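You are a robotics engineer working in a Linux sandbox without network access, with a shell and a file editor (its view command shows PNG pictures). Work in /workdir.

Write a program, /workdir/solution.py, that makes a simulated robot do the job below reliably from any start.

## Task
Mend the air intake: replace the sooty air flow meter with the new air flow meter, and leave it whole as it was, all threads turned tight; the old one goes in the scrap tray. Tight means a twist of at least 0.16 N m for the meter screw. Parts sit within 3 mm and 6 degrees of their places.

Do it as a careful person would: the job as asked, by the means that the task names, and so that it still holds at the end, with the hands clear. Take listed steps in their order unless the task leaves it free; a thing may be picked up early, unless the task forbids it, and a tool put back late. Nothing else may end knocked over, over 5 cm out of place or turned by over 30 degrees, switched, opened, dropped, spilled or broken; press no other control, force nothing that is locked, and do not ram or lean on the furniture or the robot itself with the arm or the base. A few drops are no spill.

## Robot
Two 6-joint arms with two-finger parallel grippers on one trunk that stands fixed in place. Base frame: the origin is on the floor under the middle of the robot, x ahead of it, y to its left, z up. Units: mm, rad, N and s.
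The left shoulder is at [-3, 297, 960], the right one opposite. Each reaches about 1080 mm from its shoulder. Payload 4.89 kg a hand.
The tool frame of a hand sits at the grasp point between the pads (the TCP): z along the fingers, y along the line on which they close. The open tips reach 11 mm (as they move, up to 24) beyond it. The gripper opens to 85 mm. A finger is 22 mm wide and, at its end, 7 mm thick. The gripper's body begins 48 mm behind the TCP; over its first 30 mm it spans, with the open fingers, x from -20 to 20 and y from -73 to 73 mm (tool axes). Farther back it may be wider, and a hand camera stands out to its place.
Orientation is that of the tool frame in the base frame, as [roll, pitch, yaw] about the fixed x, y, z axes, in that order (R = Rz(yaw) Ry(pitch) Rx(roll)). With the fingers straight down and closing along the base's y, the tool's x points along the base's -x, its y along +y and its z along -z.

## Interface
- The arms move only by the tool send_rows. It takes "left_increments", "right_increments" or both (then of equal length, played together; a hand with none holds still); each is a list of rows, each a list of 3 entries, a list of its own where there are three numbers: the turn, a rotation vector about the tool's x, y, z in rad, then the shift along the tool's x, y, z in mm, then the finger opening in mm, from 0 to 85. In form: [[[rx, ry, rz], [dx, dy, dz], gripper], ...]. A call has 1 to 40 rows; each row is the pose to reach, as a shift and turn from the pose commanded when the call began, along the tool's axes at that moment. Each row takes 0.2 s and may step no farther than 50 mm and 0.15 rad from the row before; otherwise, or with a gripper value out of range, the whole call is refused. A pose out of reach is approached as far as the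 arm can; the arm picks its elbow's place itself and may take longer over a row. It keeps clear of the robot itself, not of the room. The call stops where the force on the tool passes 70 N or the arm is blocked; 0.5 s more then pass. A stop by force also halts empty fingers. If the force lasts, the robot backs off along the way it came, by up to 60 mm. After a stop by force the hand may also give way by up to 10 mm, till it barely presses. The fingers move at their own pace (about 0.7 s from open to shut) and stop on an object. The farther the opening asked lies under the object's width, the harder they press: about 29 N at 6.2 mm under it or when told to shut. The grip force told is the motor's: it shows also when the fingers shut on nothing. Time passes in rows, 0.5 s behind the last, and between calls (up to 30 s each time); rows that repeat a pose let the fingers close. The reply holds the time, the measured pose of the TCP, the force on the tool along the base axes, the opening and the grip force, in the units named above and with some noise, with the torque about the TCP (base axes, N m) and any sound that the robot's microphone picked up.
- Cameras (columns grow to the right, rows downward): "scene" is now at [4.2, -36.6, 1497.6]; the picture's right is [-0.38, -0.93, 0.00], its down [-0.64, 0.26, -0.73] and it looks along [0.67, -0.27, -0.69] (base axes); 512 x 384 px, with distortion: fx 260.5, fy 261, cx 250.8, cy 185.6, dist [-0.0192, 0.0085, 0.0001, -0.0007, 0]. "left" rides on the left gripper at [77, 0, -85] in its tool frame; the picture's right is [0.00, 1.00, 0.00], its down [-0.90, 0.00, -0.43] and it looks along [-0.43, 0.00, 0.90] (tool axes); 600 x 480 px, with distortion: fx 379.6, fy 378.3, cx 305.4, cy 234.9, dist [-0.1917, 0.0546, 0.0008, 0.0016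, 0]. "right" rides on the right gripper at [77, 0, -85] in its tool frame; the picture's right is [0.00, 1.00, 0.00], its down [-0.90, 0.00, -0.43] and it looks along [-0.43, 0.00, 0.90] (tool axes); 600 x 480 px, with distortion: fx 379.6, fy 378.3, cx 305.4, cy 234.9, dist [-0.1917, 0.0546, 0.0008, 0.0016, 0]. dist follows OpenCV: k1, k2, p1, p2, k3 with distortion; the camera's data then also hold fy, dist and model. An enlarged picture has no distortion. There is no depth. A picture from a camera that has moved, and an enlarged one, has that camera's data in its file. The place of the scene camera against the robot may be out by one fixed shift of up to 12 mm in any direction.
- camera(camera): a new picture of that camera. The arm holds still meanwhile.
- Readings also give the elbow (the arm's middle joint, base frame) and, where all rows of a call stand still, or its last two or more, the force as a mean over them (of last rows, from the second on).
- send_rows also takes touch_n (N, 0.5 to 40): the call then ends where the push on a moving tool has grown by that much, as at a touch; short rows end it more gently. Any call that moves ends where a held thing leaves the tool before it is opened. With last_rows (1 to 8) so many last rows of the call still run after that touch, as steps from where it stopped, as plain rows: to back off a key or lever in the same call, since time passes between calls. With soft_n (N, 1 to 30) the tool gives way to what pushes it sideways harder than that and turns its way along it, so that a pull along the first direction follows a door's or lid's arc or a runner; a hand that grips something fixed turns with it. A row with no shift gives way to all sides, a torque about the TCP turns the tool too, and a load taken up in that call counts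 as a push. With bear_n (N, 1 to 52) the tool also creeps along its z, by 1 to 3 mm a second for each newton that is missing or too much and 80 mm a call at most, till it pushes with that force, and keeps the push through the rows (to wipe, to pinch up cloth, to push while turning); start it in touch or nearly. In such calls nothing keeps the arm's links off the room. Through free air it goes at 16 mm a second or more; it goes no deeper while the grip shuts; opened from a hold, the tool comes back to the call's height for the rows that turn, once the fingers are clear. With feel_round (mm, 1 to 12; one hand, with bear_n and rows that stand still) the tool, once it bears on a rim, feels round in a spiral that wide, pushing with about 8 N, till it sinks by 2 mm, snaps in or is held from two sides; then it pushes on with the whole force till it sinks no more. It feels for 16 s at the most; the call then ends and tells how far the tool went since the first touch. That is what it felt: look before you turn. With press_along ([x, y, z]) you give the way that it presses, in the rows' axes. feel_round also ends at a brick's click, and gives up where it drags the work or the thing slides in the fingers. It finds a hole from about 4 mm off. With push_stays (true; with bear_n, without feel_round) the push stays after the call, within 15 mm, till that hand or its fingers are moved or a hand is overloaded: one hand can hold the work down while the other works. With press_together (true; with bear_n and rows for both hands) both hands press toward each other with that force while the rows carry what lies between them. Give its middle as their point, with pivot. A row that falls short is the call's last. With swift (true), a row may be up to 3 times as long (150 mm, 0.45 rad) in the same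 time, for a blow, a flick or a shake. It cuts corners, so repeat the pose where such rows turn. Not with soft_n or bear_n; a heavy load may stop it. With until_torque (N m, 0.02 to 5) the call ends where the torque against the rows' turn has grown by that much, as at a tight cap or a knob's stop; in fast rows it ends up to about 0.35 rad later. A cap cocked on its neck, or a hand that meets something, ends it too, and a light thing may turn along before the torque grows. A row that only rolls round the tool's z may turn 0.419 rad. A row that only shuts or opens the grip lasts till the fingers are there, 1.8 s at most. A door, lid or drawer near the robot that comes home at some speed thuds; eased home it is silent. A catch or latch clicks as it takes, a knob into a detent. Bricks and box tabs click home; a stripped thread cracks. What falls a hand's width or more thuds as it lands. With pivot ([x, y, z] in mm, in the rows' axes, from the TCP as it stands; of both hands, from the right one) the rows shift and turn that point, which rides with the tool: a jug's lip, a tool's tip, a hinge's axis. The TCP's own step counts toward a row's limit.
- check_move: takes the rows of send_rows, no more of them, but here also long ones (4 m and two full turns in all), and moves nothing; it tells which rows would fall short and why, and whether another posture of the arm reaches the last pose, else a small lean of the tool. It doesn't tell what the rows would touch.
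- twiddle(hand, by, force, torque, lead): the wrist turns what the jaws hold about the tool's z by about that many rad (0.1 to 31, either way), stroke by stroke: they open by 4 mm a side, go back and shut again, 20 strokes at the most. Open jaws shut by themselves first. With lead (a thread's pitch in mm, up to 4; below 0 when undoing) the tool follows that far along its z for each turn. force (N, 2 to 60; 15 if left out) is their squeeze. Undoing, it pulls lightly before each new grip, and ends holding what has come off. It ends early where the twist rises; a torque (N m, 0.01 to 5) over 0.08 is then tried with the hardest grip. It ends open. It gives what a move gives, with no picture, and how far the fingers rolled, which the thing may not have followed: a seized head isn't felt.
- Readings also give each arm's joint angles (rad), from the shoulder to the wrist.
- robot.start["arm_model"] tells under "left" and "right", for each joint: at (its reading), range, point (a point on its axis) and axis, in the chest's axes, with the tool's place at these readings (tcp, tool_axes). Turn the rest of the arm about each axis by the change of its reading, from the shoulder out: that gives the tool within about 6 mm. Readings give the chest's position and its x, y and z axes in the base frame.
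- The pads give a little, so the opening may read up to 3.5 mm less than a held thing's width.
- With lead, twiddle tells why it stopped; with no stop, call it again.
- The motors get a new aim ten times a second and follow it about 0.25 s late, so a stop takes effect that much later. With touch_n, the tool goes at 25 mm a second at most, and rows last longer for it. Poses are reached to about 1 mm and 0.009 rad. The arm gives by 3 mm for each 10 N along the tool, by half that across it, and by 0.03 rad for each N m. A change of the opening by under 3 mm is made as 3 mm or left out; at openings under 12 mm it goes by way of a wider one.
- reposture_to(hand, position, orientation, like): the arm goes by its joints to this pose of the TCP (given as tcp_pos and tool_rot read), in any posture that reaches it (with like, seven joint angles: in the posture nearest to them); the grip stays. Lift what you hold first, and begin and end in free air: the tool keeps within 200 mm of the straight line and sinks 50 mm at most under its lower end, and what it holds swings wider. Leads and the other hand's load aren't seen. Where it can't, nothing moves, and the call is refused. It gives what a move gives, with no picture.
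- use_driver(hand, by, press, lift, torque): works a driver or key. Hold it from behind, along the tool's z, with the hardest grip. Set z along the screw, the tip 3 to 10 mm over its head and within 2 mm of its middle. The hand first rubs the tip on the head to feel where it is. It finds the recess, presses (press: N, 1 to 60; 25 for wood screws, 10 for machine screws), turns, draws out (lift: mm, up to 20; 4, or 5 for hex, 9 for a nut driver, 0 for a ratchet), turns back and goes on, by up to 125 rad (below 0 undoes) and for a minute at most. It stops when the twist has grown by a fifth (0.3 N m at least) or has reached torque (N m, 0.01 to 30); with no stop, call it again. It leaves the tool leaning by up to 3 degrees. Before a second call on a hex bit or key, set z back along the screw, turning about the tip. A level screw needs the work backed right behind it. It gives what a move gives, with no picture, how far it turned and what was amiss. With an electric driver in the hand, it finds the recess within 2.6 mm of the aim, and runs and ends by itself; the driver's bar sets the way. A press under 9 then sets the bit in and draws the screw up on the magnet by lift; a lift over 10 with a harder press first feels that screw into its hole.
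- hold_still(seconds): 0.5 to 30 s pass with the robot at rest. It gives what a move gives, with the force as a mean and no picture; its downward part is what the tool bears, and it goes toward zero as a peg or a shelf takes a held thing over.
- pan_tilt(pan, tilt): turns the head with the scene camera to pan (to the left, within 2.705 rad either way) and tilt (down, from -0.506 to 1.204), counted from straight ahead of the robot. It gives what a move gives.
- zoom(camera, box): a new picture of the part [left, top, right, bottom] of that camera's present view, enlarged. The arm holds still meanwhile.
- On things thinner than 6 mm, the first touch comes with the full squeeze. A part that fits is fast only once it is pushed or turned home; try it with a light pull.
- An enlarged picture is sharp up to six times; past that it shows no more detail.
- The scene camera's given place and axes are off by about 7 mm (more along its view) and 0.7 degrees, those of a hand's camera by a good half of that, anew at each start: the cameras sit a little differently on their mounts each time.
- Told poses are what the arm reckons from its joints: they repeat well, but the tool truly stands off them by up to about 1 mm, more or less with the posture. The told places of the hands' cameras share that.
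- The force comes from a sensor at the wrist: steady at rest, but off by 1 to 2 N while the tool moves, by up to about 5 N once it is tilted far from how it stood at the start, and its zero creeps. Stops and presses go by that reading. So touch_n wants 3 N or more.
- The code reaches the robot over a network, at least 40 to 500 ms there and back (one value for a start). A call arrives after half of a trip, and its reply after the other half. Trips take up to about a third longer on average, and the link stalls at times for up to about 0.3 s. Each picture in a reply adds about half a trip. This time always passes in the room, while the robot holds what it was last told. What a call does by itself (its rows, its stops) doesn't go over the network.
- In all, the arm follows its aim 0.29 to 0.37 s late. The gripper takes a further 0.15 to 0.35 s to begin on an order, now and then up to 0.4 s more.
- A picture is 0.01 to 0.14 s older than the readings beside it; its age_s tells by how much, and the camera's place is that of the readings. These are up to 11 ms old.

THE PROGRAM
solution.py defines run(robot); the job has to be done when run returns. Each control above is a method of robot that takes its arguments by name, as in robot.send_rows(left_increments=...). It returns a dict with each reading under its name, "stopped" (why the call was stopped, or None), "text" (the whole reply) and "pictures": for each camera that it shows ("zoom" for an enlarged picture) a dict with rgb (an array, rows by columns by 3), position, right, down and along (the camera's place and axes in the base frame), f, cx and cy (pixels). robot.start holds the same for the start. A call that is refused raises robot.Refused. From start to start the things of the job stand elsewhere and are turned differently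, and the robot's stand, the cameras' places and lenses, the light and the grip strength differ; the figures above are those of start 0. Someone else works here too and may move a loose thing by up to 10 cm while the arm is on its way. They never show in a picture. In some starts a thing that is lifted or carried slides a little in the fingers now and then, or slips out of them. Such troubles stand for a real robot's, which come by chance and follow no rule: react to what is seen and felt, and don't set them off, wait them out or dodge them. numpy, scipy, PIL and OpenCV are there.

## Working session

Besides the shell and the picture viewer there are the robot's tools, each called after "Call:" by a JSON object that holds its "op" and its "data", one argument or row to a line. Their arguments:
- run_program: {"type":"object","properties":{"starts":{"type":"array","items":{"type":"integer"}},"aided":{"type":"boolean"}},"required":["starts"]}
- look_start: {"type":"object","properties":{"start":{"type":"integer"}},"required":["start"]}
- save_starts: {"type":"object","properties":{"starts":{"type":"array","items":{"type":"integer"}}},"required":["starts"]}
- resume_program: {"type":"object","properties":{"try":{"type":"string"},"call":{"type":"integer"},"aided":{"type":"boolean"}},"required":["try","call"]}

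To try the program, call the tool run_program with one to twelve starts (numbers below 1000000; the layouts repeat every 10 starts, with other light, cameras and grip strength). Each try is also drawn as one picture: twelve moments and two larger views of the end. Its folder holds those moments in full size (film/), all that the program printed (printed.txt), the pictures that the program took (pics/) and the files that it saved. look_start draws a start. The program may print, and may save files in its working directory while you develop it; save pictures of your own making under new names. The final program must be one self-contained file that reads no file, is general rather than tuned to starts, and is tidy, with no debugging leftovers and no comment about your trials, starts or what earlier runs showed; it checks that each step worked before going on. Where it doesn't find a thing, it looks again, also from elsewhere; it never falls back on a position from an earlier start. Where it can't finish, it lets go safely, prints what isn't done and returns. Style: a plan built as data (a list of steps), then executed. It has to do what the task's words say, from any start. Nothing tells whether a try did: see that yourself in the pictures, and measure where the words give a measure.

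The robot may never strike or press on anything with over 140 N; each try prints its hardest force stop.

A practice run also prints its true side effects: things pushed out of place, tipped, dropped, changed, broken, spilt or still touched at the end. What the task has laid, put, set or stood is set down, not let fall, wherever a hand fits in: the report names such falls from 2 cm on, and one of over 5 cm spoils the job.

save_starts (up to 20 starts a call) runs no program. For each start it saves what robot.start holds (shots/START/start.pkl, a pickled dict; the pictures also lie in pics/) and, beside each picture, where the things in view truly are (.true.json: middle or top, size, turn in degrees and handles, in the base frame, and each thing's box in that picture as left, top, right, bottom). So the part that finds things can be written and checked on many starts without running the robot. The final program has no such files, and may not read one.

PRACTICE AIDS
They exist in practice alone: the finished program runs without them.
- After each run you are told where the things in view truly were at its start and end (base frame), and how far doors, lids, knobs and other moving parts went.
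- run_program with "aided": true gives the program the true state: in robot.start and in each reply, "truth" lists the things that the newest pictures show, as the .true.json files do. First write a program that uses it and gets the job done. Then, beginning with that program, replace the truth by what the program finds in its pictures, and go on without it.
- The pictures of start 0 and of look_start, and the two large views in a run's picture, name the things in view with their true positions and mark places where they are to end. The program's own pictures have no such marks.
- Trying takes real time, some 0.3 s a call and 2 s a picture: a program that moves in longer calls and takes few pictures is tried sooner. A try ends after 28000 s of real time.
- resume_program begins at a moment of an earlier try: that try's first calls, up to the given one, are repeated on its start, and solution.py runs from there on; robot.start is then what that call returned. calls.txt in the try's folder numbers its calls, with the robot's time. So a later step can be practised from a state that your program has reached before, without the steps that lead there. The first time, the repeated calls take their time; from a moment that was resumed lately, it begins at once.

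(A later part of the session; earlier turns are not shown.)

```bash
cd /workdir/dev; cat p50_sight.py
```

```text
# ---------------------------------------------------------------- finding things

def find_screw(view, guess, reach):
    """The middle of the bright ring on a screw's head, on the level of the guess, or None."""
    image = np.exp(brightness(view) - 5.0)
    grid, scores = round_scores(view, image, guess, reach, (2.9, 3.65), (4.8, 6.0))
    best = np.unravel_index(scores.argmax(), scores.shape)
    if scores[best] < 0.15:
        return None
    centre, radius, share = trace_circle(view, image, grid[best], SCREW_RING, 0.7, ridge=True)
    return centre if share > 0.6 and abs(radius - SCREW_RING) < 0.25 else None


class Sight:
    """Finds things with the head's and the right hand's cameras and notes them in the room."""

    def __init__(self, robot, room, arm):
        self.robot, self.room, self.arm = robot, room, arm
        self.head, self.eye = Eye(robot, "scene"), Eye(robot, "right", arm)
        self.gaze = np.array(robot.start["head pan, tilt"], float)
        self.glance = (0.0, 0.0)
        self.overview = self.bare = self.edges = self.shine = None
        self.lost = {}

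    @property
    def level(self):
        return self.room["bench"].p[2]

    def parking(self, arm):
        """A place for an arm out of the way, before its shoulder."""
        shift = [330.0, -130.0, 100.0] if arm.side == "left" else [400.0, -120.0, 120.0]
        return Pose(at_height(arm.base, arm.chain.points[1][2]) + shift, facing(yaw_of(shift)))

    def park(self, arm):
        self.room.travel(arm, self.parking(arm))

    def overviews(self):
        """Pictures of the bench from the head, which looks about for as long as more are wanted."""
        self.park(self.arm)
        for glance in ((0.0, 0.0), (0.5, 0.1), (-0.4, 0.1), (0.0, -0.25)):
            if glance != self.glance:
                self.glance = glance
                self.robot.pan_tilt(pan=float(self.gaze[0] + glance[0]), tilt=float(min(self.gaze[1] + glance[1], 1.2)))
            wide = self.head.picture()
            yield self.head.look(wide.p + 1000.0 * wide.R[:, 2], 520.0)

    def look_round(self, target, half, distance, pitch, count, upright=False, skip=()):
        """Enlarged pictures of a place from several sides."""
        views = [self.eye.look(target, half) for _ in self.room.tour(self.arm, target, distance, pitch, count, upright, skip)]
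        if len(views) < min(count, 2):
            raise Trouble(f"the hand's camera gets no view of {np.round(target)}")
        return views

    def ignored(self, view, name):
        """Where in a view other dark things, the hand's own fingers and their load are."""
        dark = [solid for other, solid in self.room.things.items()
                if other != name and other in ("intake", NEW, OLD, "driver", "left arm")]
        parts = view.hand + view.load + ([] if name == "driver" else [part for solid in dark for part in solid.parts])
        size = 2 * round(1.5 * view.focal[0] / 250.0) + 1
        return cv2.dilate(paint(view, parts), np.ones((size, size), np.uint8))

    def blocks(self, name):
        """What a thing can neither enter nor be seen through."""
        names = ("bench", "stand", "rack", "tray", "left arm") if name != "driver" else ("bench", "intake", "left arm")
        return [self.room.things[other] for other in names if other in self.room and other != name]

    # ---- things that stand on the bench

    def spot(self, view, name, near=None, within=900.0, sized=False):
        """A rough pose of a standing thing from one picture, or None."""
        kind, shade = KINDS[name], brightness(view)

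        def fits(pose):
            if np.linalg.norm(flat(pose.p - (self.arm.base if near is None else near))) > within:
                return False
            if name != "stand":
                return name != "rack" or np.linalg.norm(pose.p - self.room["stand"].p) > 60.0
            wood, holes = (view.sample(shade, pose(points)[None]) for points in (STAND_HOLES * [1, 0, 1], STAND_HOLES))
            return (wood - holes).max() > 0.4

        level = None if sized else self.level + kind.height
        return spot(view, kind.feature(view), kind.levels, kind.seen, level, kind.period, fits,
                    convex=name not in ("intake", "rack"), least=0.7 if name in ("stand", "leaflet") else 0.55)

    def map_bench(self):
        """Note all that the head's first pictures show."""
        close_up, wide = self.overview
        for name in ("intake", "leaflet", "tray", "driver", "rack"):
            near = self.room["driver"].p if name == "rack" and "driver" in self.room else self.room["stand"].p
            pose = self.spot(close_up, name, near, 60.0 if name == "rack" else 900.0)
            if pose:
                self.room.put(name, pose)
        self.bare = self.bare_places(close_up)
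        self.edges = ConvexHull(np.vstack([self.bare, self.bare_places(wide)])[:, :2]).equations

    def bare_places(self, view):
        """Points at which a view shows bare bench, each with the room round it."""
        places = level_grid(self.room["stand"].p, 800.0, 10.0)
        free = view.shows(places)
        for solid in self.room.others("bench"):
            free &= ~solid.hides(view.p, places)
        close = free & (np.linalg.norm(places - self.room["stand"].p, axis=-1) < 220.0)
        for feature, tolerance in ((warmth, 0.09), (brightness, 0.4)):
            values = view.sample(feature(view), places)
            free &= np.abs(values - np.median(values[close])) < tolerance
        labels = ndimage.label(ndimage.binary_opening(free))[0]
        bare = labels == 1 + np.bincount(labels[close])[1:].argmax()
        return np.c_[places[bare], 10.0 * ndimage.distance_transform_edt(bare)[bare] - 5.0]

    def inside_edges(self, place):
        """How far a place lies inside the bench's edges."""
        return -(self.edges @ [place[0], place[1], 1.0]).max()

    def free_spots(self, radius, near, apart=25.0):
        """Bare places on the bench, some way apart, the nearest to a point first."""
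        places = self.bare[self.bare[:, 3] > radius, :3]
        for solid in self.room.others("bench", "left arm"):
            places = places[solid.distance(places + 10.0 * UP) > radius]
        spots = []
        while len(places) and len(spots) < 40:
            spots.append(places[np.linalg.norm(flat(near)[:2] - places[:, :2], axis=1).argmin()])
            places = places[np.linalg.norm(places - spots[-1], axis=1) > apart]
        return spots

    def survey(self):
        """Find the meter stand, whose size tells the bench's height, and the things round it."""
        for view in self.overviews():
            stand = self.spot(view, "stand", within=1200.0, sized=True)
            if stand:
                stand = fit_outline([view], warmth, STAND, stand, [0, 0, 0.1, 40, 40, 40], [6, 4, 3], 0.03)[0]
                self.room.put("bench", Pose(stand.p), BENCH)
                self.room.put("stand", stand)
                self.overview = (view, self.head.wide)
                return self.map_bench()
        raise Trouble("the meter stand is not to be seen")

    def calibrate(self):
        """Learn how the hand's camera sits on its mount, and the bench's height, from the stand's holes."""
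        target = self.room["stand"]([0, 0, STAND_TOP])
        for _ in self.room.tour(self.arm, target, 330.0, 20, 2):
            view = self.eye.picture()
            stand = self.spot(view, "stand", target, 250.0, sized=True)
            if stand:
                break
        else:
            self.survey()
            raise Trouble("the meter stand is not where it was")
        stand = fit_outline([view], warmth, STAND, stand, [0, 0, 0.1, 20, 20, 20], [4, 3, 2], 0.03)[0]
        self.room.put("bench", Pose(stand.p), BENCH)
        self.room.put("stand", stand)
        marks, sightings = stand(STAND_HOLES), []
        for distance, pitch, count in ((225.0, 42, 2), (185.0, 14, 4)):
            for view in self.look_round(marks.mean(axis=0), 68.0, distance, pitch, count, upright=pitch < 20):
                holes = [find_hole(view, mark, STAND_HOLE, 18.0) for mark in marks]
                sightings += [(view, k, view.project(hole)) for k, hole in enumerate(holes) if hole is not None]
        if len(sightings) < 6:
            raise Trouble("the stand's holes are not to be seen")
        mount, marks, misses = fit_mount(sightings, marks, np.linalg.norm(STAND_HOLES[1] - STAND_HOLES[0]))
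        if misses.max() > 0.8:
            raise Trouble("the views of the stand do not agree")
        self.eye.mount = mount
        stand = Pose(marks.mean(axis=0) - STAND_TOP * UP, rz(yaw_of(marks[1] - marks[0]) - math.pi / 2))
        self.room.put("bench", Pose(stand.p), BENCH)
        self.room.put("stand", stand)
        seen = self.spot(self.overview[0], "stand", stand.p, 40.0)
        if seen:
            self.head.mount[3:] += self.overview[0].told_R.T @ (stand.p - seen.p)
        for view in self.overview:
            view.remount(self.head.mount)
        self.map_bench()

    def rough_places(self, name):
        """Where a standing thing may be: where it last was, then where the head sees it."""
        if name in self.room:
            yield self.room[name]
        for view in self.overviews():
            pose = self.spot(view, name, self.room["stand"].p)
            if pose:
                self.note_standing(name, pose)
                yield pose

    def note_standing(self, name, pose):
        """Note the pose of a standing thing; meters go along with the stand."""
        if name == "stand":
            old = self.room[name]
            pose = Pose(pose.p, rz(old.yaw + wrap(pose.yaw - old.yaw, math.pi)))
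            for meter in [meter for meter in (NEW, OLD) if meter in self.room and self.in_stand(self.room[meter])]:
                self.room.put(meter, pose @ old.inverse() @ self.room[meter])
        self.room.put(name, pose)

    def fit_standing(self, view, name, pose):
        kind = KINDS[name]
        return fit_outline([view], kind.feature, kind.seen, pose, [0, 0, 0.1, 5, 5, 0], [4, 2, 1.5], 0.03,
                           ignored=[self.ignored(view, name)])

    def find_standing(self, name):
        """Find the stand, the rack or the tray from close by."""
        top = np.vstack(KINDS[name].parts)[:, 2].max()
        for rough in self.rough_places(name):
            for _ in self.room.tour(self.arm, rough([0, 0, top]), 270.0, 20, 2, skip=(name,)):
                view = self.eye.look(rough([0, 0, top / 2]), 135.0)
                pose = self.spot(view, name, rough.p, 200.0)
                if not pose:
                    view = self.eye.picture()
                    pose = self.spot(view, name, rough.p, 200.0)
                pose, share = self.fit_standing(view, name, pose) if pose else (None, 0.0)
                if share > 0.3:
                    if name == "rack":
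                        hole = find_hole(self.eye.look(pose(top * UP), 25.0), pose(top * UP), RACK_HOLE, 8.0)
                        pose = pose if hole is None else Pose(hole - top * UP, pose.R)
                    self.note_standing(name, pose)
                    return self.room[name]
        raise Trouble(f"the {name} is not to be seen")

    def still_stands(self, name):
        """Whether a picture from where the hand is shows a standing thing at its noted pose."""
        seen, share = self.fit_standing(self.eye.picture(), name, self.room[name])
        return share > 0.45 and np.linalg.norm(seen.p - self.room[name].p) < 3.0

    def tray_holds_meter(self):
        """Whether something of a meter's size hides the tray's floor, and nothing lies over its rim."""
        tray = self.find_standing("tray")
        view = self.eye.look(tray(12.0 * UP), 100.0)
        inside = level_grid(12.0 * UP, 60.0, 1.0)[15:-15]
        rim = np.vstack([np.linspace(a, b, 60) for a, b in itertools.pairwise(
            np.array([[1, 1, 1], [-1, 1, 1], [-1, -1, 1], [1, -1, 1], [1, 1, 1]]) * [66.0, 51.0, 24.0])])[None]
        inside, rim = (view.sample(redness(view), tray(points)) for points in (inside, rim))
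        dull = 0.5 * np.median(inside)
        return np.sum(inside < dull) > 700 and ndimage.uniform_filter1d((rim[0] < dull) * 1.0, 8).max() < 0.9

    # ---- screws and the seat

    def screw_sightings(self, guess, reach):
        """Views that show a screw's head near a place, each with the head's middle on that level.
        Its ring shines only to some sides, so the side from which one was last seen is tried first."""
        for pitch, count, first in ((12, 2, self.shine), (8, 4, None)):
            for _ in self.room.tour(self.arm, guess, 175.0, pitch, count, True, (NEW, OLD), first):
                view = self.eye.look(guess, 18.0 + reach)
                point = find_screw(view, guess, reach)
                if point is not None:
                    self.shine = unit(point - view.p)
                    yield view, point

    def see_screw(self, meter, k, reach=4.0):
        """The head of the screw in an ear of a meter, however far it is turned in, or None."""
        guess, rays = meter(EARS[k] + 12.5 * UP), []
        for view, point in self.screw_sightings(guess, reach):
            for other, pixel in rays:
                head, miss = meet([(other, pixel), (view, view.project(point))])
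                if miss < 0.6 and np.linalg.norm(view.p - other.p) > 28.0 and abs(head[2] - guess[2]) < 12.0:
                    return head
            rays.append((view, view.project(point)))
        return None

    def see_loose_screw(self, meter, k):
        """The head of a screw that stands loose in an ear of a meter, or None."""
        return next((point for _, point in self.screw_sightings(meter(EARS[k] + SCREW_FREE * UP), 4.0)), None)

    def find_seat(self):
        """Find the old meter in the intake by its two screws and its brown connector; returns the screws' heads."""
        for rough in self.rough_places("intake"):
            self.room.put(OLD, rough)
            heads = [self.see_screw(rough, k, 20.0) for k in range(2)]
            if any(head is None for head in heads):
                continue
            if abs(np.linalg.norm(heads[1] - heads[0]) - np.linalg.norm(EARS[1] - EARS[0])) > 1.2:
                continue
            view, seats = self.eye.look(np.mean(heads, axis=0), 45.0), []
            for a, b in (heads, heads[::-1]):
                axes = rz(yaw_of(b - a) - yaw_of(EARS[1] - EARS[0]))
                seat = Pose(at_height((a + b) / 2 - axes @ EARS.mean(axis=0), self.level + SEAT), axes)
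                seats.append((view.sample(warmth(view), seat(level_grid([0, 21, 13.6], 4.0, 1.0))).mean(), seat, [a, b]))
            _, seat, heads = max(seats, key=lambda s: s[0])
            self.room.put("intake", seat)
            self.room.put(OLD, seat)
            return heads
        raise Trouble("the old meter's screws are not to be seen")

    # ---- things that may lie any way

    def fit(self, views, name, pose, stiff=(0.3, 0.3, 0.3, 8, 8, 8), reaches=(5, 4, 3, 2, 1.5, 1), axes=np.eye(3)):
        feature, least = EDGES[name]
        return fit_outline(views, feature, KINDS[name].seen, pose, stiff, reaches, least, self.blocks(name),
                           [self.ignored(view, name) for view in views], axes)

    def variants(self, name, pose):
        """A pose and those that look much like it."""
        if name == "driver":
            ends = (Pose(np.zeros(3)), Pose([0, 0, 188.0], turn([math.pi, 0, 0])))
            return [pose @ end @ Pose(np.zeros(3), rz(a)) for end in ends for a in np.radians([0, 20, 40])]
        return [pose @ Pose(np.zeros(3), rz(a)) for a in np.radians([0, 180])]

    def blobs_like(self, view, name):
        """Places at which a view shows a patch of about the colour and size of a thing, the likeliest first."""
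        kind, found = KINDS[name], []
        image = kind.feature(view)
        known = self.ignored(view, name) | paint(view, self.room.things["leaflet"].parts if "leaflet" in self.room else [])
        for contour in blobs(np.where(known > 0, np.percentile(image, 20), image), kind.levels, 12, image.size / 6):
            place = view.on_level(contour[:, 0].mean(axis=0), self.level + 25.0)
            area = cv2.contourArea(contour) / view.scale(place) ** 2
            if 420.0 < area < 3600.0 and np.linalg.norm(flat(place - self.arm.base)) < 1150.0 and self.inside_edges(place) > -30.0:
                patch = cv2.drawContours(np.zeros(image.shape, np.uint8), [contour], 0, 1, -1)
                band = cv2.dilate(patch, np.ones((7, 7), np.uint8)) > patch
                contrast = np.median(image[patch > 0]) - np.median(image[band])
                found.append((min(contrast, 0.7) - 0.4 * abs(math.log(area / 1500.0)), place))
        places = []
        for worth, place in sorted(found, key=lambda f: -f[0]):
            if worth > 0.15 and all(np.linalg.norm(place - other) > 30.0 for other in places):
                places.append(place)
        return places

    def places_about(self, name, centre, count):
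        """Where the hand's camera sees the like of a thing, from high over a place."""
        for _ in self.room.tour(self.arm, at_height(centre, self.level + 60.0), 330.0, 12, count, skip=(name,)):
            yield from self.blobs_like(self.eye.picture(), name)[:2]

    def loose_places(self, name):
        """Where a loose thing may be: where it last was, then wherever a camera sees its like."""
        middle = np.vstack(KINDS[name].seen).mean(axis=0)
        if name in self.room:
            yield self.room[name](middle)
        last = self.room[name] if name in self.room else self.lost.get(name, self.room["stand"])
        yield from self.places_about(name, last(middle), 2)
        for view in self.overviews():
            yield from self.blobs_like(view, name)[:3] + self.blobs_like(self.head.wide, name)[:3]
        for other in ("intake", "rack", "stand"):
            if other in self.room:
                yield from self.places_about(name, self.room[other].p, 3)
        for centre in self.free_spots(30.0, last.p, 230.0):
            yield from self.places_about(name, centre, 1)

    def guesses(self, name, views, place):
        """Sets of poses at which some views may show a thing near a place, the likelier first."""
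        kind, ignored = KINDS[name], [self.ignored(view, name) for view in views]
        poses = search_poses(views, kind.feature, kind.seen, place, self.blocks(name), ignored)
        poses = [pose for guess in poses[:1 if name == "driver" else 3] for pose in self.variants(name, guess)]
        if name == "driver":
            yield poses
            return
        poses += [Pose(hole, rz(yaw)) for hole in self.room["stand"](STAND_HOLES)
                  if np.linalg.norm(flat(hole - place)) < 30.0 for yaw in np.radians(np.arange(0, 360, 30))]
        for more, rests, step in ((poses, RESTS + [ON_ITS_HEAD], 12), ([], TIPPED, 20)):
            lying = lying_meters(at_height(place, self.level), rests, step)
            yield more + sweep_poses(views, *EDGES[name], METER, lying, ignored)

    def find_near(self, name):
        """Measure a thing that should be close to its noted pose, or else search for it."""
        if name not in self.room:
            return self.find_loose(name)
        noted, middle = self.room[name], np.vstack(KINDS[name].seen).mean(axis=0)
        if name == "driver":
            views = self.look_round(noted(middle), 55.0, 200.0, 50, 2, skip=(name,))
        else:
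            views = self.look_round(noted(8.0 * UP), 46.0, 180.0, 16, 2, upright=True, skip=(name,))
        pose, share = self.fit(views, name, noted, (0.05, 0.05, 0.1, 3, 3, 3), (5, 3, 2, 1.5, 1, 0.6))
        if share < 0.55:
            if self.in_stand(noted):
                self.find_standing("stand")
            pose = self.find_loose(name)
            if not self.in_stand(pose):
                return pose
            views = self.look_round(pose(8.0 * UP), 46.0, 180.0, 16, 2, upright=True, skip=(name,))
        if name != "driver" and self.in_stand(pose):
            upright = Pose(at_height(pose(8.0 * UP), self.level + STAND_TOP), rz(pose.yaw))
            pose = self.fit(views, name, upright, (0, 0, 0.1, 3, 3, 0), (1.5, 1, 0.6))[0]
        self.room.put(name, pose)
        return pose

    def in_stand(self, meter):
        return meter.tilt < 0.08 and np.linalg.norm(self.room["stand"](STAND_HOLES) - meter.p, axis=1).min() < 3.5

    def fit_loose(self, name, place):
        """The pose at which a look from several sides best shows a thing about a place, and how well."""
        best = (Pose(place), 0.0)
        try:
            views = self.look_round(place, 68.0, 235.0, 50 if name == "driver" else 27, 3, skip=(name, "bench"))
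        except Trouble:
            return best
        for guesses in self.guesses(name, views, place):
            fits = [self.fit(views, name, pose) for pose in guesses]
            fits = [fit for fit in fits if fit[0](np.vstack(KINDS[name].parts))[:, 2].min() > self.level - 4.0]
            best = max(fits + [best], key=lambda fit: fit[1])
            if not 0.2 < best[1] < 0.5:
                break
        return best

    def find_loose(self, name):
        """Find a meter or the driver, however it lies; a find at the rim of the pictures is looked at anew."""
        middle, tried = np.vstack(KINDS[name].seen).mean(axis=0), []
        for place in self.loose_places(name):
            while sum(np.linalg.norm(place - other) < 25.0 for other in tried) < 2:
                tried.append(place)
                pose, share = self.fit_loose(name, place)
                off = np.linalg.norm(pose(middle) - place)
                if share > 0.5 and off < 50.0:
                    if name == "driver" and name in self.room:
                        turned = yaw_of(pose.R.T @ self.room[name].R[:, 0])
                        pose = pose @ Pose(np.zeros(3), rz(turned - wrap(turned, math.pi / 3)))
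                    self.room.put(name, pose)
                    return pose
                if share < 0.2 or off < 40.0:
                    break
                place = pose(middle)
        raise Trouble(f"the {name} is not to be found")

    def still_there(self, name):
        """Whether a picture from where the hand is shows the thing at its noted pose."""
        pose = self.room[name]
        middle = np.vstack(KINDS[name].seen).mean(axis=0)
        view = self.eye.look(pose(middle), 50.0)
        seen, share = self.fit([view], name, pose, (0.02, 0.02, 0.02, 2, 2, 0.5), (3, 2, 1))
        return share > 0.35 and np.linalg.norm(seen(middle) - pose(middle)) < 2.5

    def inspect_meter(self):
        """Measure how a meter sits in the fingers; returns whether it has slid between the pads."""
        tool, load = self.arm.tool, self.arm.load
        noted = tool @ load.in_hand
        view = self.eye.look(noted(-10.0 * UP), 58.0)
        fingers = [cv2.dilate(paint(view, view.hand), np.ones((11, 11), np.uint8))]
        feature, least = EDGES[load.name]

        def fit(pose, stiff, reaches):
            return fit_outline([view], feature, METER, pose, stiff, reaches, least, ignored=fingers, axes=tool.R)

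        slides = [tool @ Pose([0, 0, z], turn([0, angle, 0])) @ load.in_hand for z in (0, 6) for angle in (0, -0.2, 0.2)]
        seen, share = max((fit(pose, [0, 0.15, 0, 5, 0.5, 5], (6, 4, 3, 2, 1, 0.6)) for pose in slides), key=lambda f: f[1])
        slid = share > max(0.45, fit(noted, [0, 0.004, 0, 0.2, 0.2, 0.2], (1, 0.6))[1] + 0.12)
        if slid:
            load.in_hand = tool.inverse() @ seen
        return slid

    def see_handle(self):
        """The pose of the driver in the tool's frame, as its handle shows it. Depth is seen poorly,
        so it is taken to have slid only along itself, unless the picture clearly shows otherwise."""
        tool, load = self.arm.tool, self.arm.load
        load.square_handle(self.arm.width)
        middle = Pose(HANDLE_MIDDLE * UP)
        noted, parts = tool @ load.handle @ middle, [middle.inverse()(part) for part in HANDLE]
        across = unit(np.cross(tool.R[:, 1], noted.R[:, 2]))
        axes = np.column_stack([across, tool.R[:, 1], np.cross(across, tool.R[:, 1])])
        view = self.eye.look(noted(-10.0 * UP), 48.0)

        def best(shifts, leans, stiff):
            guesses = [Pose(noted.p + axes @ [x, 0, z], turn(lean * axes[:, 1]) @ noted.R)
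                       for x, z, lean in itertools.product(shifts, (0, -7, -14), leans)]
            return max((fit_outline([view], greenness, parts, guess, stiff, (6, 4, 3, 2, 1, 0.6), 0.05, axes=axes)
                        for guess in guesses), key=lambda fit: fit[1])

        slid = best([0.0], [0.0], [0.005, 0.005, 0.005, 0.3, 0.5, 6])
        shifted = best((0, -10, 10), (0, -0.2, 0.2), [0.005, 0.15, 0.005, 6, 0.5, 6])
        apart = abs((shifted[0].p - noted.p) @ across) > 4.0 or shifted[0].R[:, 2] @ noted.R[:, 2] < math.cos(0.08)
        pose, share = shifted if shifted[1] > slid[1] + 0.12 and (apart or slid[1] < 0.35) else slid
        if share < 0.35:
            raise Trouble("the driver is not to be seen in the fingers")
        return tool.inverse() @ pose @ middle.inverse()

    def inspect_driver(self):
        """Measure how the driver sits in the fingers: roughly by its handle, then by the end of its shank."""
        tool, load = self.arm.tool, self.arm.load
        load.handle = self.see_handle()
        pose = tool @ load.handle
        view = self.eye.look(pose(8.0 * UP), 14.0)
        handle = cv2.dilate(paint(view, [pose(part) for part in HANDLE]), np.ones((21, 21), np.uint8))
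        fine, share = fit_outline([view], darkness, SHANK, pose, [0, 0, 0, 2, 2, 0], (3.5, 2.5, 1.5, 0.8, 0.4), 0.04,
                                  ignored=[handle], axes=tool.R)
        load.in_hand = tool.inverse() @ (fine if share > 0.4 else pose)
        return load.in_hand, share

    def follow_driver(self):
        """Note how the driver has slid in the fingers; returns whether only along itself."""
        load, seen = self.arm.load, self.see_handle()
        slide = (load.handle.inverse() @ seen).p
        if np.linalg.norm(slide[:2]) > 2.2 or seen.R[:, 2] @ load.handle.R[:, 2] < math.cos(0.06):
            load.in_hand = load.handle = seen
            return False
        if abs(slide[2]) > 0.7:
            load.in_hand, load.handle = load.in_hand @ Pose(slide[2] * UP), load.handle @ Pose(slide[2] * UP)
        return True
```

```bash
cd /workdir/dev; cat p20_view.py p25_eye.py; cat t61.py t57.py; cat xdev.py lib.py drops.py; cat verdict.sh
```

```text
# ---------------------------------------------------------------- pictures

class View:
    """A picture with its camera. mount (turn, shift in the camera's axes) corrects the told pose."""

    def __init__(self, picture, mount):
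        self.rgb = np.ascontiguousarray(picture["rgb"]).astype(np.uint8)
        self.told_p = np.array(picture["position"], float)
        axes = np.array([picture["right"], picture["down"], picture["along"]], float).T
        self.told_R = Rotation.from_matrix(axes).as_matrix()
        self.focal = np.array([picture["f"], picture.get("fy", picture["f"])], float)
        self.centre = np.array([picture["cx"], picture["cy"]], float)
        dist = picture.get("dist")
        self.dist = np.zeros(5) if dist is None else np.array(dist, float)
        self.size = np.array(self.rgb.shape[1::-1], float)
        self.remount(mount)

    def remount(self, mount):
        self.p = self.told_p + self.told_R @ mount[3:]
        self.R = self.told_R @ turn(mount[:3])

    def project(self, points):
        local = (np.asarray(points, float) - self.p) @ self.R
        depth = np.maximum(local[..., 2], 1.0)
        x, y = local[..., 0] / depth, local[..., 1] / depth
        if self.dist.any():
            k1, k2, p1, p2, k3 = self.dist
            r2 = np.minimum(x * x + y * y, 2.5)
            gain = 1 + r2 * (k1 + r2 * (k2 + r2 * k3))
            x, y = (x * gain + 2 * p1 * x * y + p2 * (r2 + 2 * x * x),
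                    y * gain + p1 * (r2 + 2 * y * y) + 2 * p2 * x * y)
        return np.stack([x, y], -1) * self.focal + self.centre

    def rays(self, pixels):
        pixels = np.asarray(pixels, float)
        xy = (pixels.reshape(-1, 2) - self.centre) / self.focal
        if self.dist.any():
            xy = cv2.undistortPoints(xy[:, None], np.eye(3), self.dist)[:, 0]
        rays = np.c_[xy, np.ones(len(xy))] @ self.R.T
        return (rays / np.linalg.norm(rays, axis=1, keepdims=True)).reshape(pixels.shape[:-1] + (3,))

    def on_level(self, pixels, z):
        rays = self.rays(pixels)
        return self.p + rays * ((z - self.p[2]) / np.minimum(rays[..., 2], -1e-3))[..., None]

    def scale(self, point):
        """Pixels for each mm at that point."""
        return self.focal[0] / max((np.asarray(point) - self.p) @ self.R[:, 2], 1.0)

    def shows(self, points, margin=2.0):
        pixels = self.project(points)
        return np.all((pixels > margin) & (pixels < self.size - 1 - margin), axis=-1)

    def sample(self, image, points):
        """Values of an image of this view at a 2-D array of points in the room."""
        pixels = self.project(points).astype(np.float32)
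        return cv2.remap(image, pixels, None, cv2.INTER_LINEAR, borderMode=cv2.BORDER_REPLICATE)

    def logs(self):
        """Logarithms of red, green and blue, so that steps count alike in light and shadow."""
        return np.log(cv2.GaussianBlur(self.rgb.astype(np.float32), (0, 0), 0.9) + 8.0)


def brightness(view):
    return view.logs.mean(axis=2)


def darkness(view):
    return -brightness(view)


def whiteness(view):
    return view.logs.min(axis=2)


def warmth(view):
    return view.logs[..., 0] - view.logs[..., 2]


def redness(view):
    return view.logs[..., 0] - view.logs[..., 1]


def greenness(view):
    return view.logs[..., 1] - (view.logs[..., 0] + view.logs[..., 2]) / 2


def blackness(view):
    """High on dark, colourless things; the bench stays low even where it lies in shadow."""
    return 5.0 - brightness(view) - 2.0 * warmth(view)


def greyness(view):
    """Like blackness, but high on black things even where they shine."""
    return darkness(view) - 4.0 * warmth(view)


def drabness(view):
    """High on dark, dull things, also against the red tray."""
    return darkness(view) - 2.0 * redness(view)


def level_grid(centre, half, pitch):
    """A square of points on the level of centre; rows run along y, columns along x."""
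    steps = np.arange(-half, half + pitch / 2, pitch)
    x, y = np.meshgrid(steps, steps)
    return np.asarray(centre, float) + np.stack([x, y, 0 * x], -1)


def meet(sightings):
    """The point nearest to the rays (view, pixel), and how far the worst ray misses it."""
    A, b, parts = np.zeros((3, 3)), np.zeros(3), []
    for view, pixel in sightings:
        ray = view.rays(pixel)
        across = np.eye(3) - np.outer(ray, ray)
        A, b = A + across, b + across @ view.p
        parts.append((across, view.p))
    point = np.linalg.lstsq(A, b, rcond=None)[0]
    return point, max(np.linalg.norm(across @ (point - p)) for across, p in parts)


def round_scores(view, image, centre, half, inner, outer):
    """For level points about centre, how far the image within the inner radii stands above all
    four quarters of the band between the outer radii. Returns the points and their scores."""
    pitch = inner[1] / 10
    n = math.ceil(outer[1] / pitch)
    grid = level_grid(centre, half + n * pitch, pitch)
    patch = view.sample(image, grid)
    y, x = np.mgrid[-n:n + 1, -n:n + 1] * pitch
    r = np.hypot(x, y)

    def mean(where):
        return cv2.filter2D(patch, -1, (where / where.sum()).astype(np.float32))[n:-n, n:-n]

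    band = (r >= outer[0]) & (r <= outer[1])
    quarters = [mean(band & side) for side in (x > abs(y), x < -abs(y), y > abs(x), y < -abs(x))]
    scores = mean((r >= inner[0]) & (r <= inner[1])) - (np.max(quarters, axis=0) + np.mean(quarters, axis=0)) / 2
    grid = grid[n:-n, n:-n]
    return grid, np.where(view.shows(grid), scores, -1.0)


def trace_circle(view, image, centre, radius, reach, ridge=False):
    """Fit a level circle, within reach of a guess, to the edge where the image falls outwards,
    or to its ridge. Returns its centre, its radius and the share of the rim that lies on it."""
    angles = np.linspace(0, 2 * math.pi, 72, endpoint=False)
    spokes = np.stack([np.cos(angles), np.sin(angles), 0 * angles], -1)
    centre, share = np.array(centre, float), 0.0
    for span in (reach, max(reach / 2.5, 0.5)):
        steps = radius + np.linspace(-span, span, 41)
        values = view.sample(image, centre + spokes[:, None] * steps[None, :, None])
        values = ndimage.gaussian_filter1d(values, 1.0, axis=1)
        peaks = values - values.min(axis=1, keepdims=True) if ridge else -np.gradient(values, axis=1)
        weight = np.clip(peaks - 0.6 * peaks.max(axis=1, keepdims=True), 0, None) + 1e-12
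        weight *= np.abs(np.arange(41) - peaks.argmax(axis=1)[:, None]) <= 10
        rim = spokes[:, :2] * ((weight * steps).sum(axis=1) / weight.sum(axis=1))[:, None]
        tolerance = max(0.08, 0.5 / view.scale(centre))
        fit = least_squares(lambda x: np.linalg.norm(rim - x[:2], axis=1) - x[2], [0.0, 0.0, radius],
                            loss="cauchy", f_scale=tolerance)
        centre, radius = centre + [fit.x[0], fit.x[1], 0.0], fit.x[2]
        share = np.mean(np.abs(fit.fun) < 2 * tolerance)
    return centre, radius, share


def find_hole(view, guess, radius, reach, contrast=0.3):
    """The middle of a dark round hole on the level of the guess, or None."""
    image = darkness(view)
    grid, scores = round_scores(view, image, guess, reach, (0, 0.9 * radius), (1.1 * radius, 1.4 * radius))
    best = np.unravel_index(scores.argmax(), scores.shape)
    if scores[best] < contrast:
        return None
    centre, found, share = trace_circle(view, image, grid[best], radius, 0.25 * radius)
    return centre if share > 0.6 and abs(found / radius - 1) < 0.12 else None


def fit_mount(sightings, marks, apart):
    """The camera's error on its mount and the places of two level marks, that far apart, from
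    sightings (view, number of the mark, pixel). Also returns the misses in mm."""
    spread = np.array([0.005] * 3 + [2.5] * 3)

    def misses(x):
        a, b = places = x[6:].reshape(2, 3)
        out = [0.1 * x[:6] / spread, [3 * (np.linalg.norm(a - b) - apart), 3 * (a[2] - b[2])]]
        for view, k, pixel in sightings:
            view.remount(x[:6])
            out.append((view.project(places[k]) - pixel) / view.scale(places[k]))
        return np.concatenate(out)

    fit = least_squares(misses, np.r_[np.zeros(6), np.ravel(marks)], x_scale=np.r_[spread, np.ones(6)])
    return fit.x[:6], fit.x[6:].reshape(2, 3), np.abs(misses(fit.x)[8:])


class Eye:
    """A camera of the robot; arm is the arm that carries it, if any."""

    def __init__(self, robot, name, arm=None):
        self.robot, self.name, self.arm = robot, name, arm
        self.mount = np.zeros(6)
        self.wide = View(robot.start["pictures"][name], self.mount)
        if arm:
            self.in_tool = arm.tool.inverse() @ Pose(self.wide.told_p, self.wide.told_R)

    def view(self, picture):
        view = View(picture, self.mount)
        arm = self.arm
        view.hand = hand_parts(arm.tool, arm.width)[:2] if arm else []
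        view.load = [(arm.tool @ arm.load.in_hand)(part) for part in arm.load.parts] if arm and arm.load else []
        return view

    def picture(self):
        picture = self.robot.camera(camera=self.name)["pictures"][self.name]
        self.wide = self.view(picture)
        return self.view(picture)

    def look(self, target, half):
        """An enlarged picture of what lies within half mm of target."""
        wide = self.wide
        if self.arm:
            camera = self.arm.tool @ self.in_tool
            wide.told_p, wide.told_R = camera.p, camera.R
        wide.remount(self.mount)
        angles = np.linspace(0, 2 * math.pi, 12, endpoint=False)
        ray = unit(target - wide.p)
        right = unit(np.cross(wide.R[:, 1], ray))
        rim = target + half * (np.outer(np.cos(angles), right) + np.outer(np.sin(angles), np.cross(ray, right)))
        pixels = wide.project(rim)
        low, high = pixels.min(axis=0), pixels.max(axis=0)
        extent = np.minimum(np.maximum(high - low, wide.size / 8), wide.size)
        low = np.clip((low + high - extent) / 2, 0, wide.size - extent)
        box = [float(x) for x in np.r_[low, low + extent]]
        return self.view(self.robot.zoom(camera=self.name, box=box)["pictures"]["zoom"])
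exec(open('/workdir/dev/t58.py').read().split('\nif __name__')[0])
from multiprocessing import Pool
def scores(view, tool, noted, X, RIMS, cap, col):
    toward=yaw_of(noted.R[0])
    sp=[(toward+mid+a,r,z) for r,z,mid,half,n in RIMS for a in np.linspace(-half,half,n)]
    P=np.array([r*heading(a)+z*UP for a,r,z in sp]); T=np.array([heading(a+math.pi/2) for a,r,z in sp])
    ray=unit(noted.p-CAMERA_AT); axes=np.array([np.cross([0,1,0],ray),[0,1,0],ray])
    R=(turn(np.outer(X[:,0],[0,1,0]))@noted.R).transpose(0,2,1); o=(noted.p+X[:,1:]@axes)[:,None]
    W=tool(P@R+o); t=view.project(tool((P+0.1*T)@R+o))-view.project(W); t/=np.linalg.norm(t,axis=-1,keepdims=True)
    im=cv2.GaussianBlur(view.logs if col else brightness(view),(0,0),1.0)
    a,b=(view.sample(cv2.Sobel(im,cv2.CV_32F,k,1-k)/2,W).reshape(len(X),len(P),-1) for k in (1,0))
    s=np.linalg.norm(a*t[...,1:]-b*t[...,:1],axis=-1)-np.linalg.norm(a*t[...,:1]+b*t[...,1:],axis=-1)
    return np.tanh(s/math.sqrt(a.shape[-1])/cap).mean(axis=1)
X=np.array(list(itertools.product(np.radians(np.arange(-24,25,2)),np.arange(-6,6,0.15),(-0.5,-.25,0,.25,0.5),(0,))))
pi=math.pi
BASE=[(3.75,0,0,3.05,32),(2.85,0,0,3.05,32),(4.5,-1.4,0,0.8,8),(4.5,-4.4,0,1.0,16),(2.5,-14.7,0,1.2,16)]
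VAR={'base':(BASE,0.12,0),'col':(BASE,0.12,1),'cap.05':(BASE,0.05,1),'far':(BASE+[(4.3,-0.9,pi,1.2,16)],0.07,1),
 'b4.0':(BASE[:3]+[(4.5,-4.0,0,1.0,16),(2.5,-14.7,0,1.2,24)],0.07,1),'b3.7':(BASE[:3]+[(4.5,-3.7,0,1.0,16),(2.5,-14.7,0,1.2,24)],0.07,1)}
def one(a):
    name,i=a; tag,v,tool,ih,truth,w=H[i]
    return scores(v,tool,nominal(ih),X,*VAR[name])
if __name__=='__main__':
  for name in VAR:
    with Pool(8) as p: S=p.map(one,[(name,i) for i in range(len(H))])
    for combo in ((1,),(2,),(1,2),(1,2,3)):
        E=[];bad=[]
        for g in range(0,len(H),4):
            tag,v,tool,ih,truth,w=H[g]; n=nominal(ih); s=np.mean([S[g+c] for c in combo],axis=0); x=X[s.argmax()]
            ray=unit(n.p-CAMERA_AT); e=[math.degrees(x[0]-turn_of(ih.R@n.R.T)[1]), x[1]-(ih.p-n.p)@np.cross([0,1,0],ray)]
            if abs(e[0])>5 or abs(e[1])>1.8: bad.append(f'{tag[:5]}:{math.degrees(turn_of(ih.R@n.R.T)[1]):.0f}/{e[0]:.0f}')
            else: E.append(e)
        print(name,combo,np.mean(E,axis=0).round(1),np.std(E,axis=0).round(1),bad)
exec(open('/workdir/dev/lib.py').read())
def held():
    for f in sorted(glob.glob('/workdir/runs/055_*/held.pkl')):
        for n,(tag,d,tool,ih,truth,w) in enumerate(pickle.load(open(f,'rb'))):
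            v=object.__new__(View); v.__dict__.update(d)
            yield f.split('/')[-2][-3:]+f' {n//4} '+tag, v, Pose(*tool), Pose(*ih), truth, w
if __name__=='__main__':
    ims=[]
    H=[h for h in held() if h[0].endswith('meter')]
    for tag,v,tool,ih,truth,w in H[::2][:21]:
        im=v.rgb.copy(); 
        c=v.project(tool([0,0,20.]))
        P=tool@ih
        im=im[:, int(c[0])-110:int(c[0])+110].copy()
        cv2.putText(im,tag[:9]+f' {math.degrees(math.asin(ih.R[0,2])):.0f}',(3,20),0,0.6,(255,255,0),2)
        ims.append(im)
    print(H[0][1].size, H[0][1].scale(H[0][2]([0,0,20.])))
    sheet(ims,7,220)


# ======== dev hooks ========
import pickle, time, sys, os, traceback
np.set_printoptions(suppress=True, precision=2, linewidth=170)
Pose.__repr__ = lambda s: f"P({s.p} y{math.degrees(s.yaw):.1f} t{math.degrees(s.tilt):.1f})"
DEV = dict(calls=0, clock=0.0, truth={}, depth=0)
def say(*a): print(f"[{DEV['calls']:4d} {DEV['clock']:6.1f}]" + "  " * DEV['depth'], *a)
def brief(x):
    if isinstance(x, (View, Arm, Job)): return type(x).__name__[0]
    if isinstance(x, Grasp): return f"G(w{x.width} z{x.tool.R[:,2]} y{x.tool.R[:,1]})"
    if isinstance(x, (list, tuple)): return "[" + ", ".join(brief(y) for y in x[:4]) + (f"..{len(x)}" if len(x) > 4 else "") + "]"
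    if isinstance(x, (float, np.floating)): return f"{x:.2f}"
    return str(x).replace("\n", "")
class Spy:
    def __init__(s, robot): s.r = robot; s.start = robot.start; s.Refused = robot.Refused; s.note(robot.start)
    def note(s, r):
        DEV['clock'] = r.get('clock', DEV['clock']); DEV['reply'] = r
        tr = r.get('truth') or []
        for n in {t['name'] for t in tr}: DEV['truth'][n] = [t for t in tr if t['name'] == n]
    def __getattr__(s, name):
        if name.startswith('__'): raise AttributeError(name)
        f = getattr(s.r, name)
        def g(**k):
            DEV['calls'] += 1
            r = f(**k); s.note(r)
            if r.get('stopped'): say('   stop:', str(r['stopped'])[:160])
            for line in r.get('text', '').splitlines():
                if any(w in line.lower() for w in ('sound', 'thud', 'crack', 'click', 'heard')): say('   SOUND:', line[:200])
            return r
        return g
def trace(owner, name, after=None, args=True):
    f = getattr(owner, name) if isinstance(owner, type) else globals()[name]
    def g(*a, **k):
        DEV['depth'] += 1; t0 = time.process_time()
        try: r = f(*a, **k)
        except Trouble as e:
            DEV['depth'] -= 1; say(name, 'RAISED', e); raise
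        DEV['depth'] -= 1
        say(name, brief([x for x in a if not isinstance(x, (Job, Sight, Room, Arm))]) if args else '', '->', brief(r), after(*a) if after else '', f'cpu {time.process_time()-t0:.1f}' if time.process_time() - t0 > 1 else '')
        return r
    if isinstance(owner, type): setattr(owner, name, g)
    else: globals()[name] = g
def armstate(a): return f"{a.side[0]} p={a.tool.p} f={a.force} m={a.moment} w={a.width} q5={a.q[5]:.2f}"
def tr(name): return [(t.get('centre'), t.get('yaw'), t.get('tilt')) for t in DEV['truth'].get(name, [])]
for n in ('find_standing', 'find_holes', 'see_screw', 'see_loose_screw', 'find_seat', 'find_loose', 'find_near', 'still_there', 'inspect_meter', 'still_stands', 'tray_holds_meter', 'inspect_driver', 'see_handle'):
    if hasattr(Sight, n): trace(Sight, n)
trace(Sight, 'calibrate', lambda s: f"mount {np.degrees(s.eye.mount[:3])} {s.eye.mount[3:]} " + str({k: v.pose for k, v in s.room.things.items()}))
trace(Sight, 'survey', lambda s: str({k: v.pose for k, v in s.room.things.items()}))
trace(Arm, 'feel', lambda a, *x: armstate(a)); trace(Arm, 'grip', lambda a, *x: armstate(a))
for n in ('nudge', 'choose_push', 'take', 'let_go', 'lay_handier', 'recover', 'pass_driver', 'take_screw', 'insert_screw'): trace(Job, n)
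trace(Job, 'choose_depot', lambda j: f"{j.depot}")
for n in ('choose_grasp', 'place_for_load'): trace(Job, n, args=False)
for n in ('stroke', 'tighten'): trace(Job, n, lambda j, *a: armstate(j.right))
_fit = Sight.fit
def fit_(s, views, name, *a, **k):
    r = _fit(s, views, name, *a, **k); DEV.setdefault('shares', []).append(round(float(r[1]), 2)); return r
Sight.fit = fit_
for n in ('find_loose', 'find_near', 'still_there'):
    def mk(f):
        def g(*a, **k):
            DEV['shares'] = []
            try: return f(*a, **k)
            finally: say('     shares', DEV['shares'])
        return g
    setattr(Sight, n, mk(getattr(Sight, n)))
_print = print
def print(*a):
    e = sys.exc_info()[1]
    if e is not None and not isinstance(e, Trouble) and not getattr(e, 'shown', 0): e.shown = 1; _print(traceback.format_exc())
    _print(*a)
def freeze(job):
    def enc(o):
        if isinstance(o, Spy): return ('SPY',)
        if isinstance(o, (Grasp, Kind)): return ('NT', type(o).__name__, [enc(x) for x in o])
        if type(o).__name__ in globals() and isinstance(globals()[type(o).__name__], type) and hasattr(o, '__dict__'):
            if id(o) in seen: return ('REF', id(o))
            seen.add(id(o)); return ('OBJ', type(o).__name__, id(o), {k: enc(v) for k, v in o.__dict__.items() if k != 'logs'})
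        if isinstance(o, dict): return ('D', {k: enc(v) for k, v in o.items()})
        if isinstance(o, list): return ('L', [enc(v) for v in o])
        if isinstance(o, tuple): return ('T', [enc(v) for v in o])
        return ('V', o)
    seen = set(); return enc(job)
def thaw(e, spy):
    refs = {}
    def dec(e):
        if e[0] == 'SPY': return spy
        if e[0] == 'NT': return globals()[e[1]](*[dec(x) for x in e[2]])
        if e[0] == 'REF': return refs[e[1]]
        if e[0] == 'OBJ':
            o = refs[e[2]] = object.__new__(globals()[e[1]])
            for k, v in e[3].items(): o.__dict__[k] = dec(v)
            if e[1] == 'Room': o.__dict__.setdefault('failures', [])
            return o
        if e[0] == 'D': return {k: dec(v) for k, v in e[1].items()}
        if e[0] == 'L': return [dec(v) for v in e[1]]
        if e[0] == 'T': return tuple(dec(v) for v in e[1])
        return e[1]
    return dec(e)
def run(robot):
    spy = Spy(robot); first = 0
    if RESUME:
        import base64, zlib
        first, DEV['calls'], e = pickle.loads(zlib.decompress(base64.b64decode(RESUME))); job = thaw(e, spy)
    else: job = Job(spy)
    for number, (title, *step) in enumerate(PLAN):
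        if number < first: continue
        pickle.dump((number, DEV['calls'], freeze(job)), open(f'state{number}.pkl', 'wb'))
        if number == STOP: break
        say(f'==== {number} {title}')
        if not carry_out(job, title, *step):
            say('FAILED', title); break
    else:
        pickle.dump((len(PLAN), DEV['calls'], freeze(job)), open(f'state{len(PLAN)}.pkl', 'wb'))
    if 'extra' in globals(): extra(job)
    say('end'); _print('.' * int(globals().get('PAD', 1700)))
_reaches = Arm.objection
def reaches_(s, goals):
    r = _reaches(s, goals)
    if r: say('check_move False', goals[-1], r[:300])
    return r
Arm.objection = reaches_
_arrives = Arm.arrives
def arrives_(s, goals, *a, **k):
    r = _arrives(s, goals, *a, **k)
    if not r: say('FELL SHORT', goals[-1], 'at', s.tool, DEV['reply'].get('text', '')[:500].replace('\n', ' | '))
    return r
Arm.arrives = arrives_
import glob
exec(''.join(open('/workdir/dev/'+f).read() for f in sorted(x.split('/')[-1] for x in glob.glob('/workdir/dev/p[0-9][0-9]_*.py'))))
import pickle, json, time
np.set_printoptions(suppress=True, precision=3, linewidth=160)
def loadpic(path):
    from PIL import Image
    d=json.load(open(path.replace('.png','.json'))); d['rgb']=np.array(Image.open(path).convert('RGB')); return d
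def sheet(ims, cols, w=400, out='/workdir/pics/m.png'):
    ims=[cv2.cvtColor(m,cv2.COLOR_GRAY2RGB) if m.ndim==2 else m for m in ims]
    ims=[cv2.resize(m,(w,int(m.shape[0]*w/m.shape[1])),interpolation=cv2.INTER_AREA if m.shape[1]>w else cv2.INTER_CUBIC) for m in ims]
    h=max(m.shape[0] for m in ims); W=np.zeros((h*((len(ims)+cols-1)//cols),w*min(cols,len(ims)),3),np.uint8)
    for i,m in enumerate(ims): W[(i//cols)*h:(i//cols)*h+m.shape[0],(i%cols)*w:(i%cols+1)*w]=m
    cv2.imwrite(out,W[...,::-1])
def draw(im, view, pts, col=(255,255,0), r=0):
    for q in view.project(np.asarray(pts).reshape(-1,3)):
        if np.all(np.abs(q)<5000): cv2.circle(im,(int(q[0]*8),int(q[1]*8)),max(6,r*8),col,-1 if r==0 else 1,cv2.LINE_AA,3)
def ring(c,r,n=60):
    a=np.linspace(0,2*np.pi,n); return np.asarray(c)+r*np.stack([np.cos(a),np.sin(a),0*a],-1)
def data(s): return pickle.load(open(f'/workdir/runs/014_start{s}/data.pkl','rb'))
def wire(im, view, parts, pose, col=(255,255,0)):
    for part in parts:
        h=cv2.convexHull(np.round(np.clip(view.project(pose(part)),-4000,4000)*8).astype(np.int32)); cv2.polylines(im,[h],True,col,1,cv2.LINE_AA,3)
class NoRobot:
    class Refused(Exception): pass
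def thaw(path):
    refs = {}
    def dec(e):
        if e[0] == 'SPY': return NoRobot()
        if e[0] == 'NT': return globals()[e[1]](*[dec(x) for x in e[2]])
        if e[0] == 'REF': return refs[e[1]]
        if e[0] == 'OBJ':
            o = refs[e[2]] = object.__new__(globals()[e[1]])
            for k, v in e[3].items(): o.__dict__[k] = dec(v)
            if e[1] == 'Room': o.__dict__.setdefault('failures', [])
            return o
        if e[0] == 'D': return {k: dec(v) for k, v in e[1].items()}
        if e[0] == 'L': return [dec(v) for v in e[1]]
        if e[0] == 'T': return tuple(dec(v) for v in e[1])
        return e[1]
    return dec(pickle.load(open('/workdir/runs/'+path,'rb'))[2])
Pose.__repr__ = lambda s: f"P({s.p} y{math.degrees(s.yaw):.1f} t{math.degrees(s.tilt):.1f})"
def handview(job, path, width=85.0):
    d=loadpic('/workdir/runs/'+path); eye=job.sight.eye
    v=View(d, eye.mount); v.load=[]
    if 'right' in path or 'wide' in d:
        tool=Pose(v.told_p, v.told_R) @ eye.in_tool.inverse(); v.hand=hand_parts(tool,width)[:2]
    else: v.hand=[]
    return v
def triples(path='/workdir/dev/triples.pkl'):
    for tag,V,things,P in pickle.load(open(path,'rb')):
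        views=[]
        for d in V: v=object.__new__(View); v.__dict__.update(d); views.append(v)
        room=Room()
        for k,(p,R) in things.items(): room.put(k,Pose(p,R),BENCH if k=='bench' else None)
        s=object.__new__(Sight); s.room=room
        yield tag,views,s,Pose(*P)
PAD = 0
_rng = np.random.default_rng(int(time.time() * 1000) % 1000003)
_take = Job.take
DROP = dict(due=None, n=0)
def take_(s, name, grasp):
    _take(s, name, grasp)
    DROP['due'] = int(_rng.integers(0, 2)) if _rng.random() < P_DROP and DROP['n'] < MAX_DROPS else None
Job.take = take_
_travel = Room.travel
def travel_(s, arm, goal, opening=None):
    if arm.side == 'right' and arm.load and arm.load.name != 'screw' and DROP['due'] is not None:
        if DROP['due'] > 0 and arm.load.name == 'driver' and _rng.random() < 0.5: DROP['due'] -= 1
        else:
            way = s.way_to(arm, goal)
            if way:
                DROP['due'] = None; DROP['n'] += 1
                poses = arm.path(way, 32.0, 0.14)[:38]; k = int(_rng.integers(0, len(poses)))
                inc = arm.increments(arm.rows_to(poses[:k + 4]))
                load, arm.load = arm.load, None
                for row in inc['right_increments'][k:]: row[2] = float(min(85.0, load.width + 12.0))
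                arm.call('send_rows', **inc); arm.grip(0.0); arm.load = load
                say('TEST DROP', load.name, arm.tool)
                arm.check_load()
    return _travel(s, arm, goal, opening)
Room.travel = travel_
P_DROP, MAX_DROPS = 0.4, 5
#!/bin/bash
for d in /workdir/runs/$1*; do echo "== $(basename $d) calls=$(wc -l < $d/calls.txt) pics=$(grep -c 'zoom\|camera' $d/calls.txt) rej=$(grep -c check_move $d/printed.txt) last: $(grep '====\|FAILED' $d/printed.txt | tail -1 | cut -c15-60)"; grep -v '^\[\|^\.\.\.' $d/printed.txt | uniq -c | cut -c1-170 | head -${2:-14}; grep 'tighten' $d/printed.txt | sed -e 's/.*-> \([A-Za-z]*\) .*m=\[\([^]]*\)\].*/   tighten \1 m=\2/' | tr '\n' ';'; grep -B1 tighten $d/printed.txt | grep stroke | sed -e 's/.*-> \([0-9.]*\) .*/ h=\1/' | tr '\n' ' '; echo; done
```

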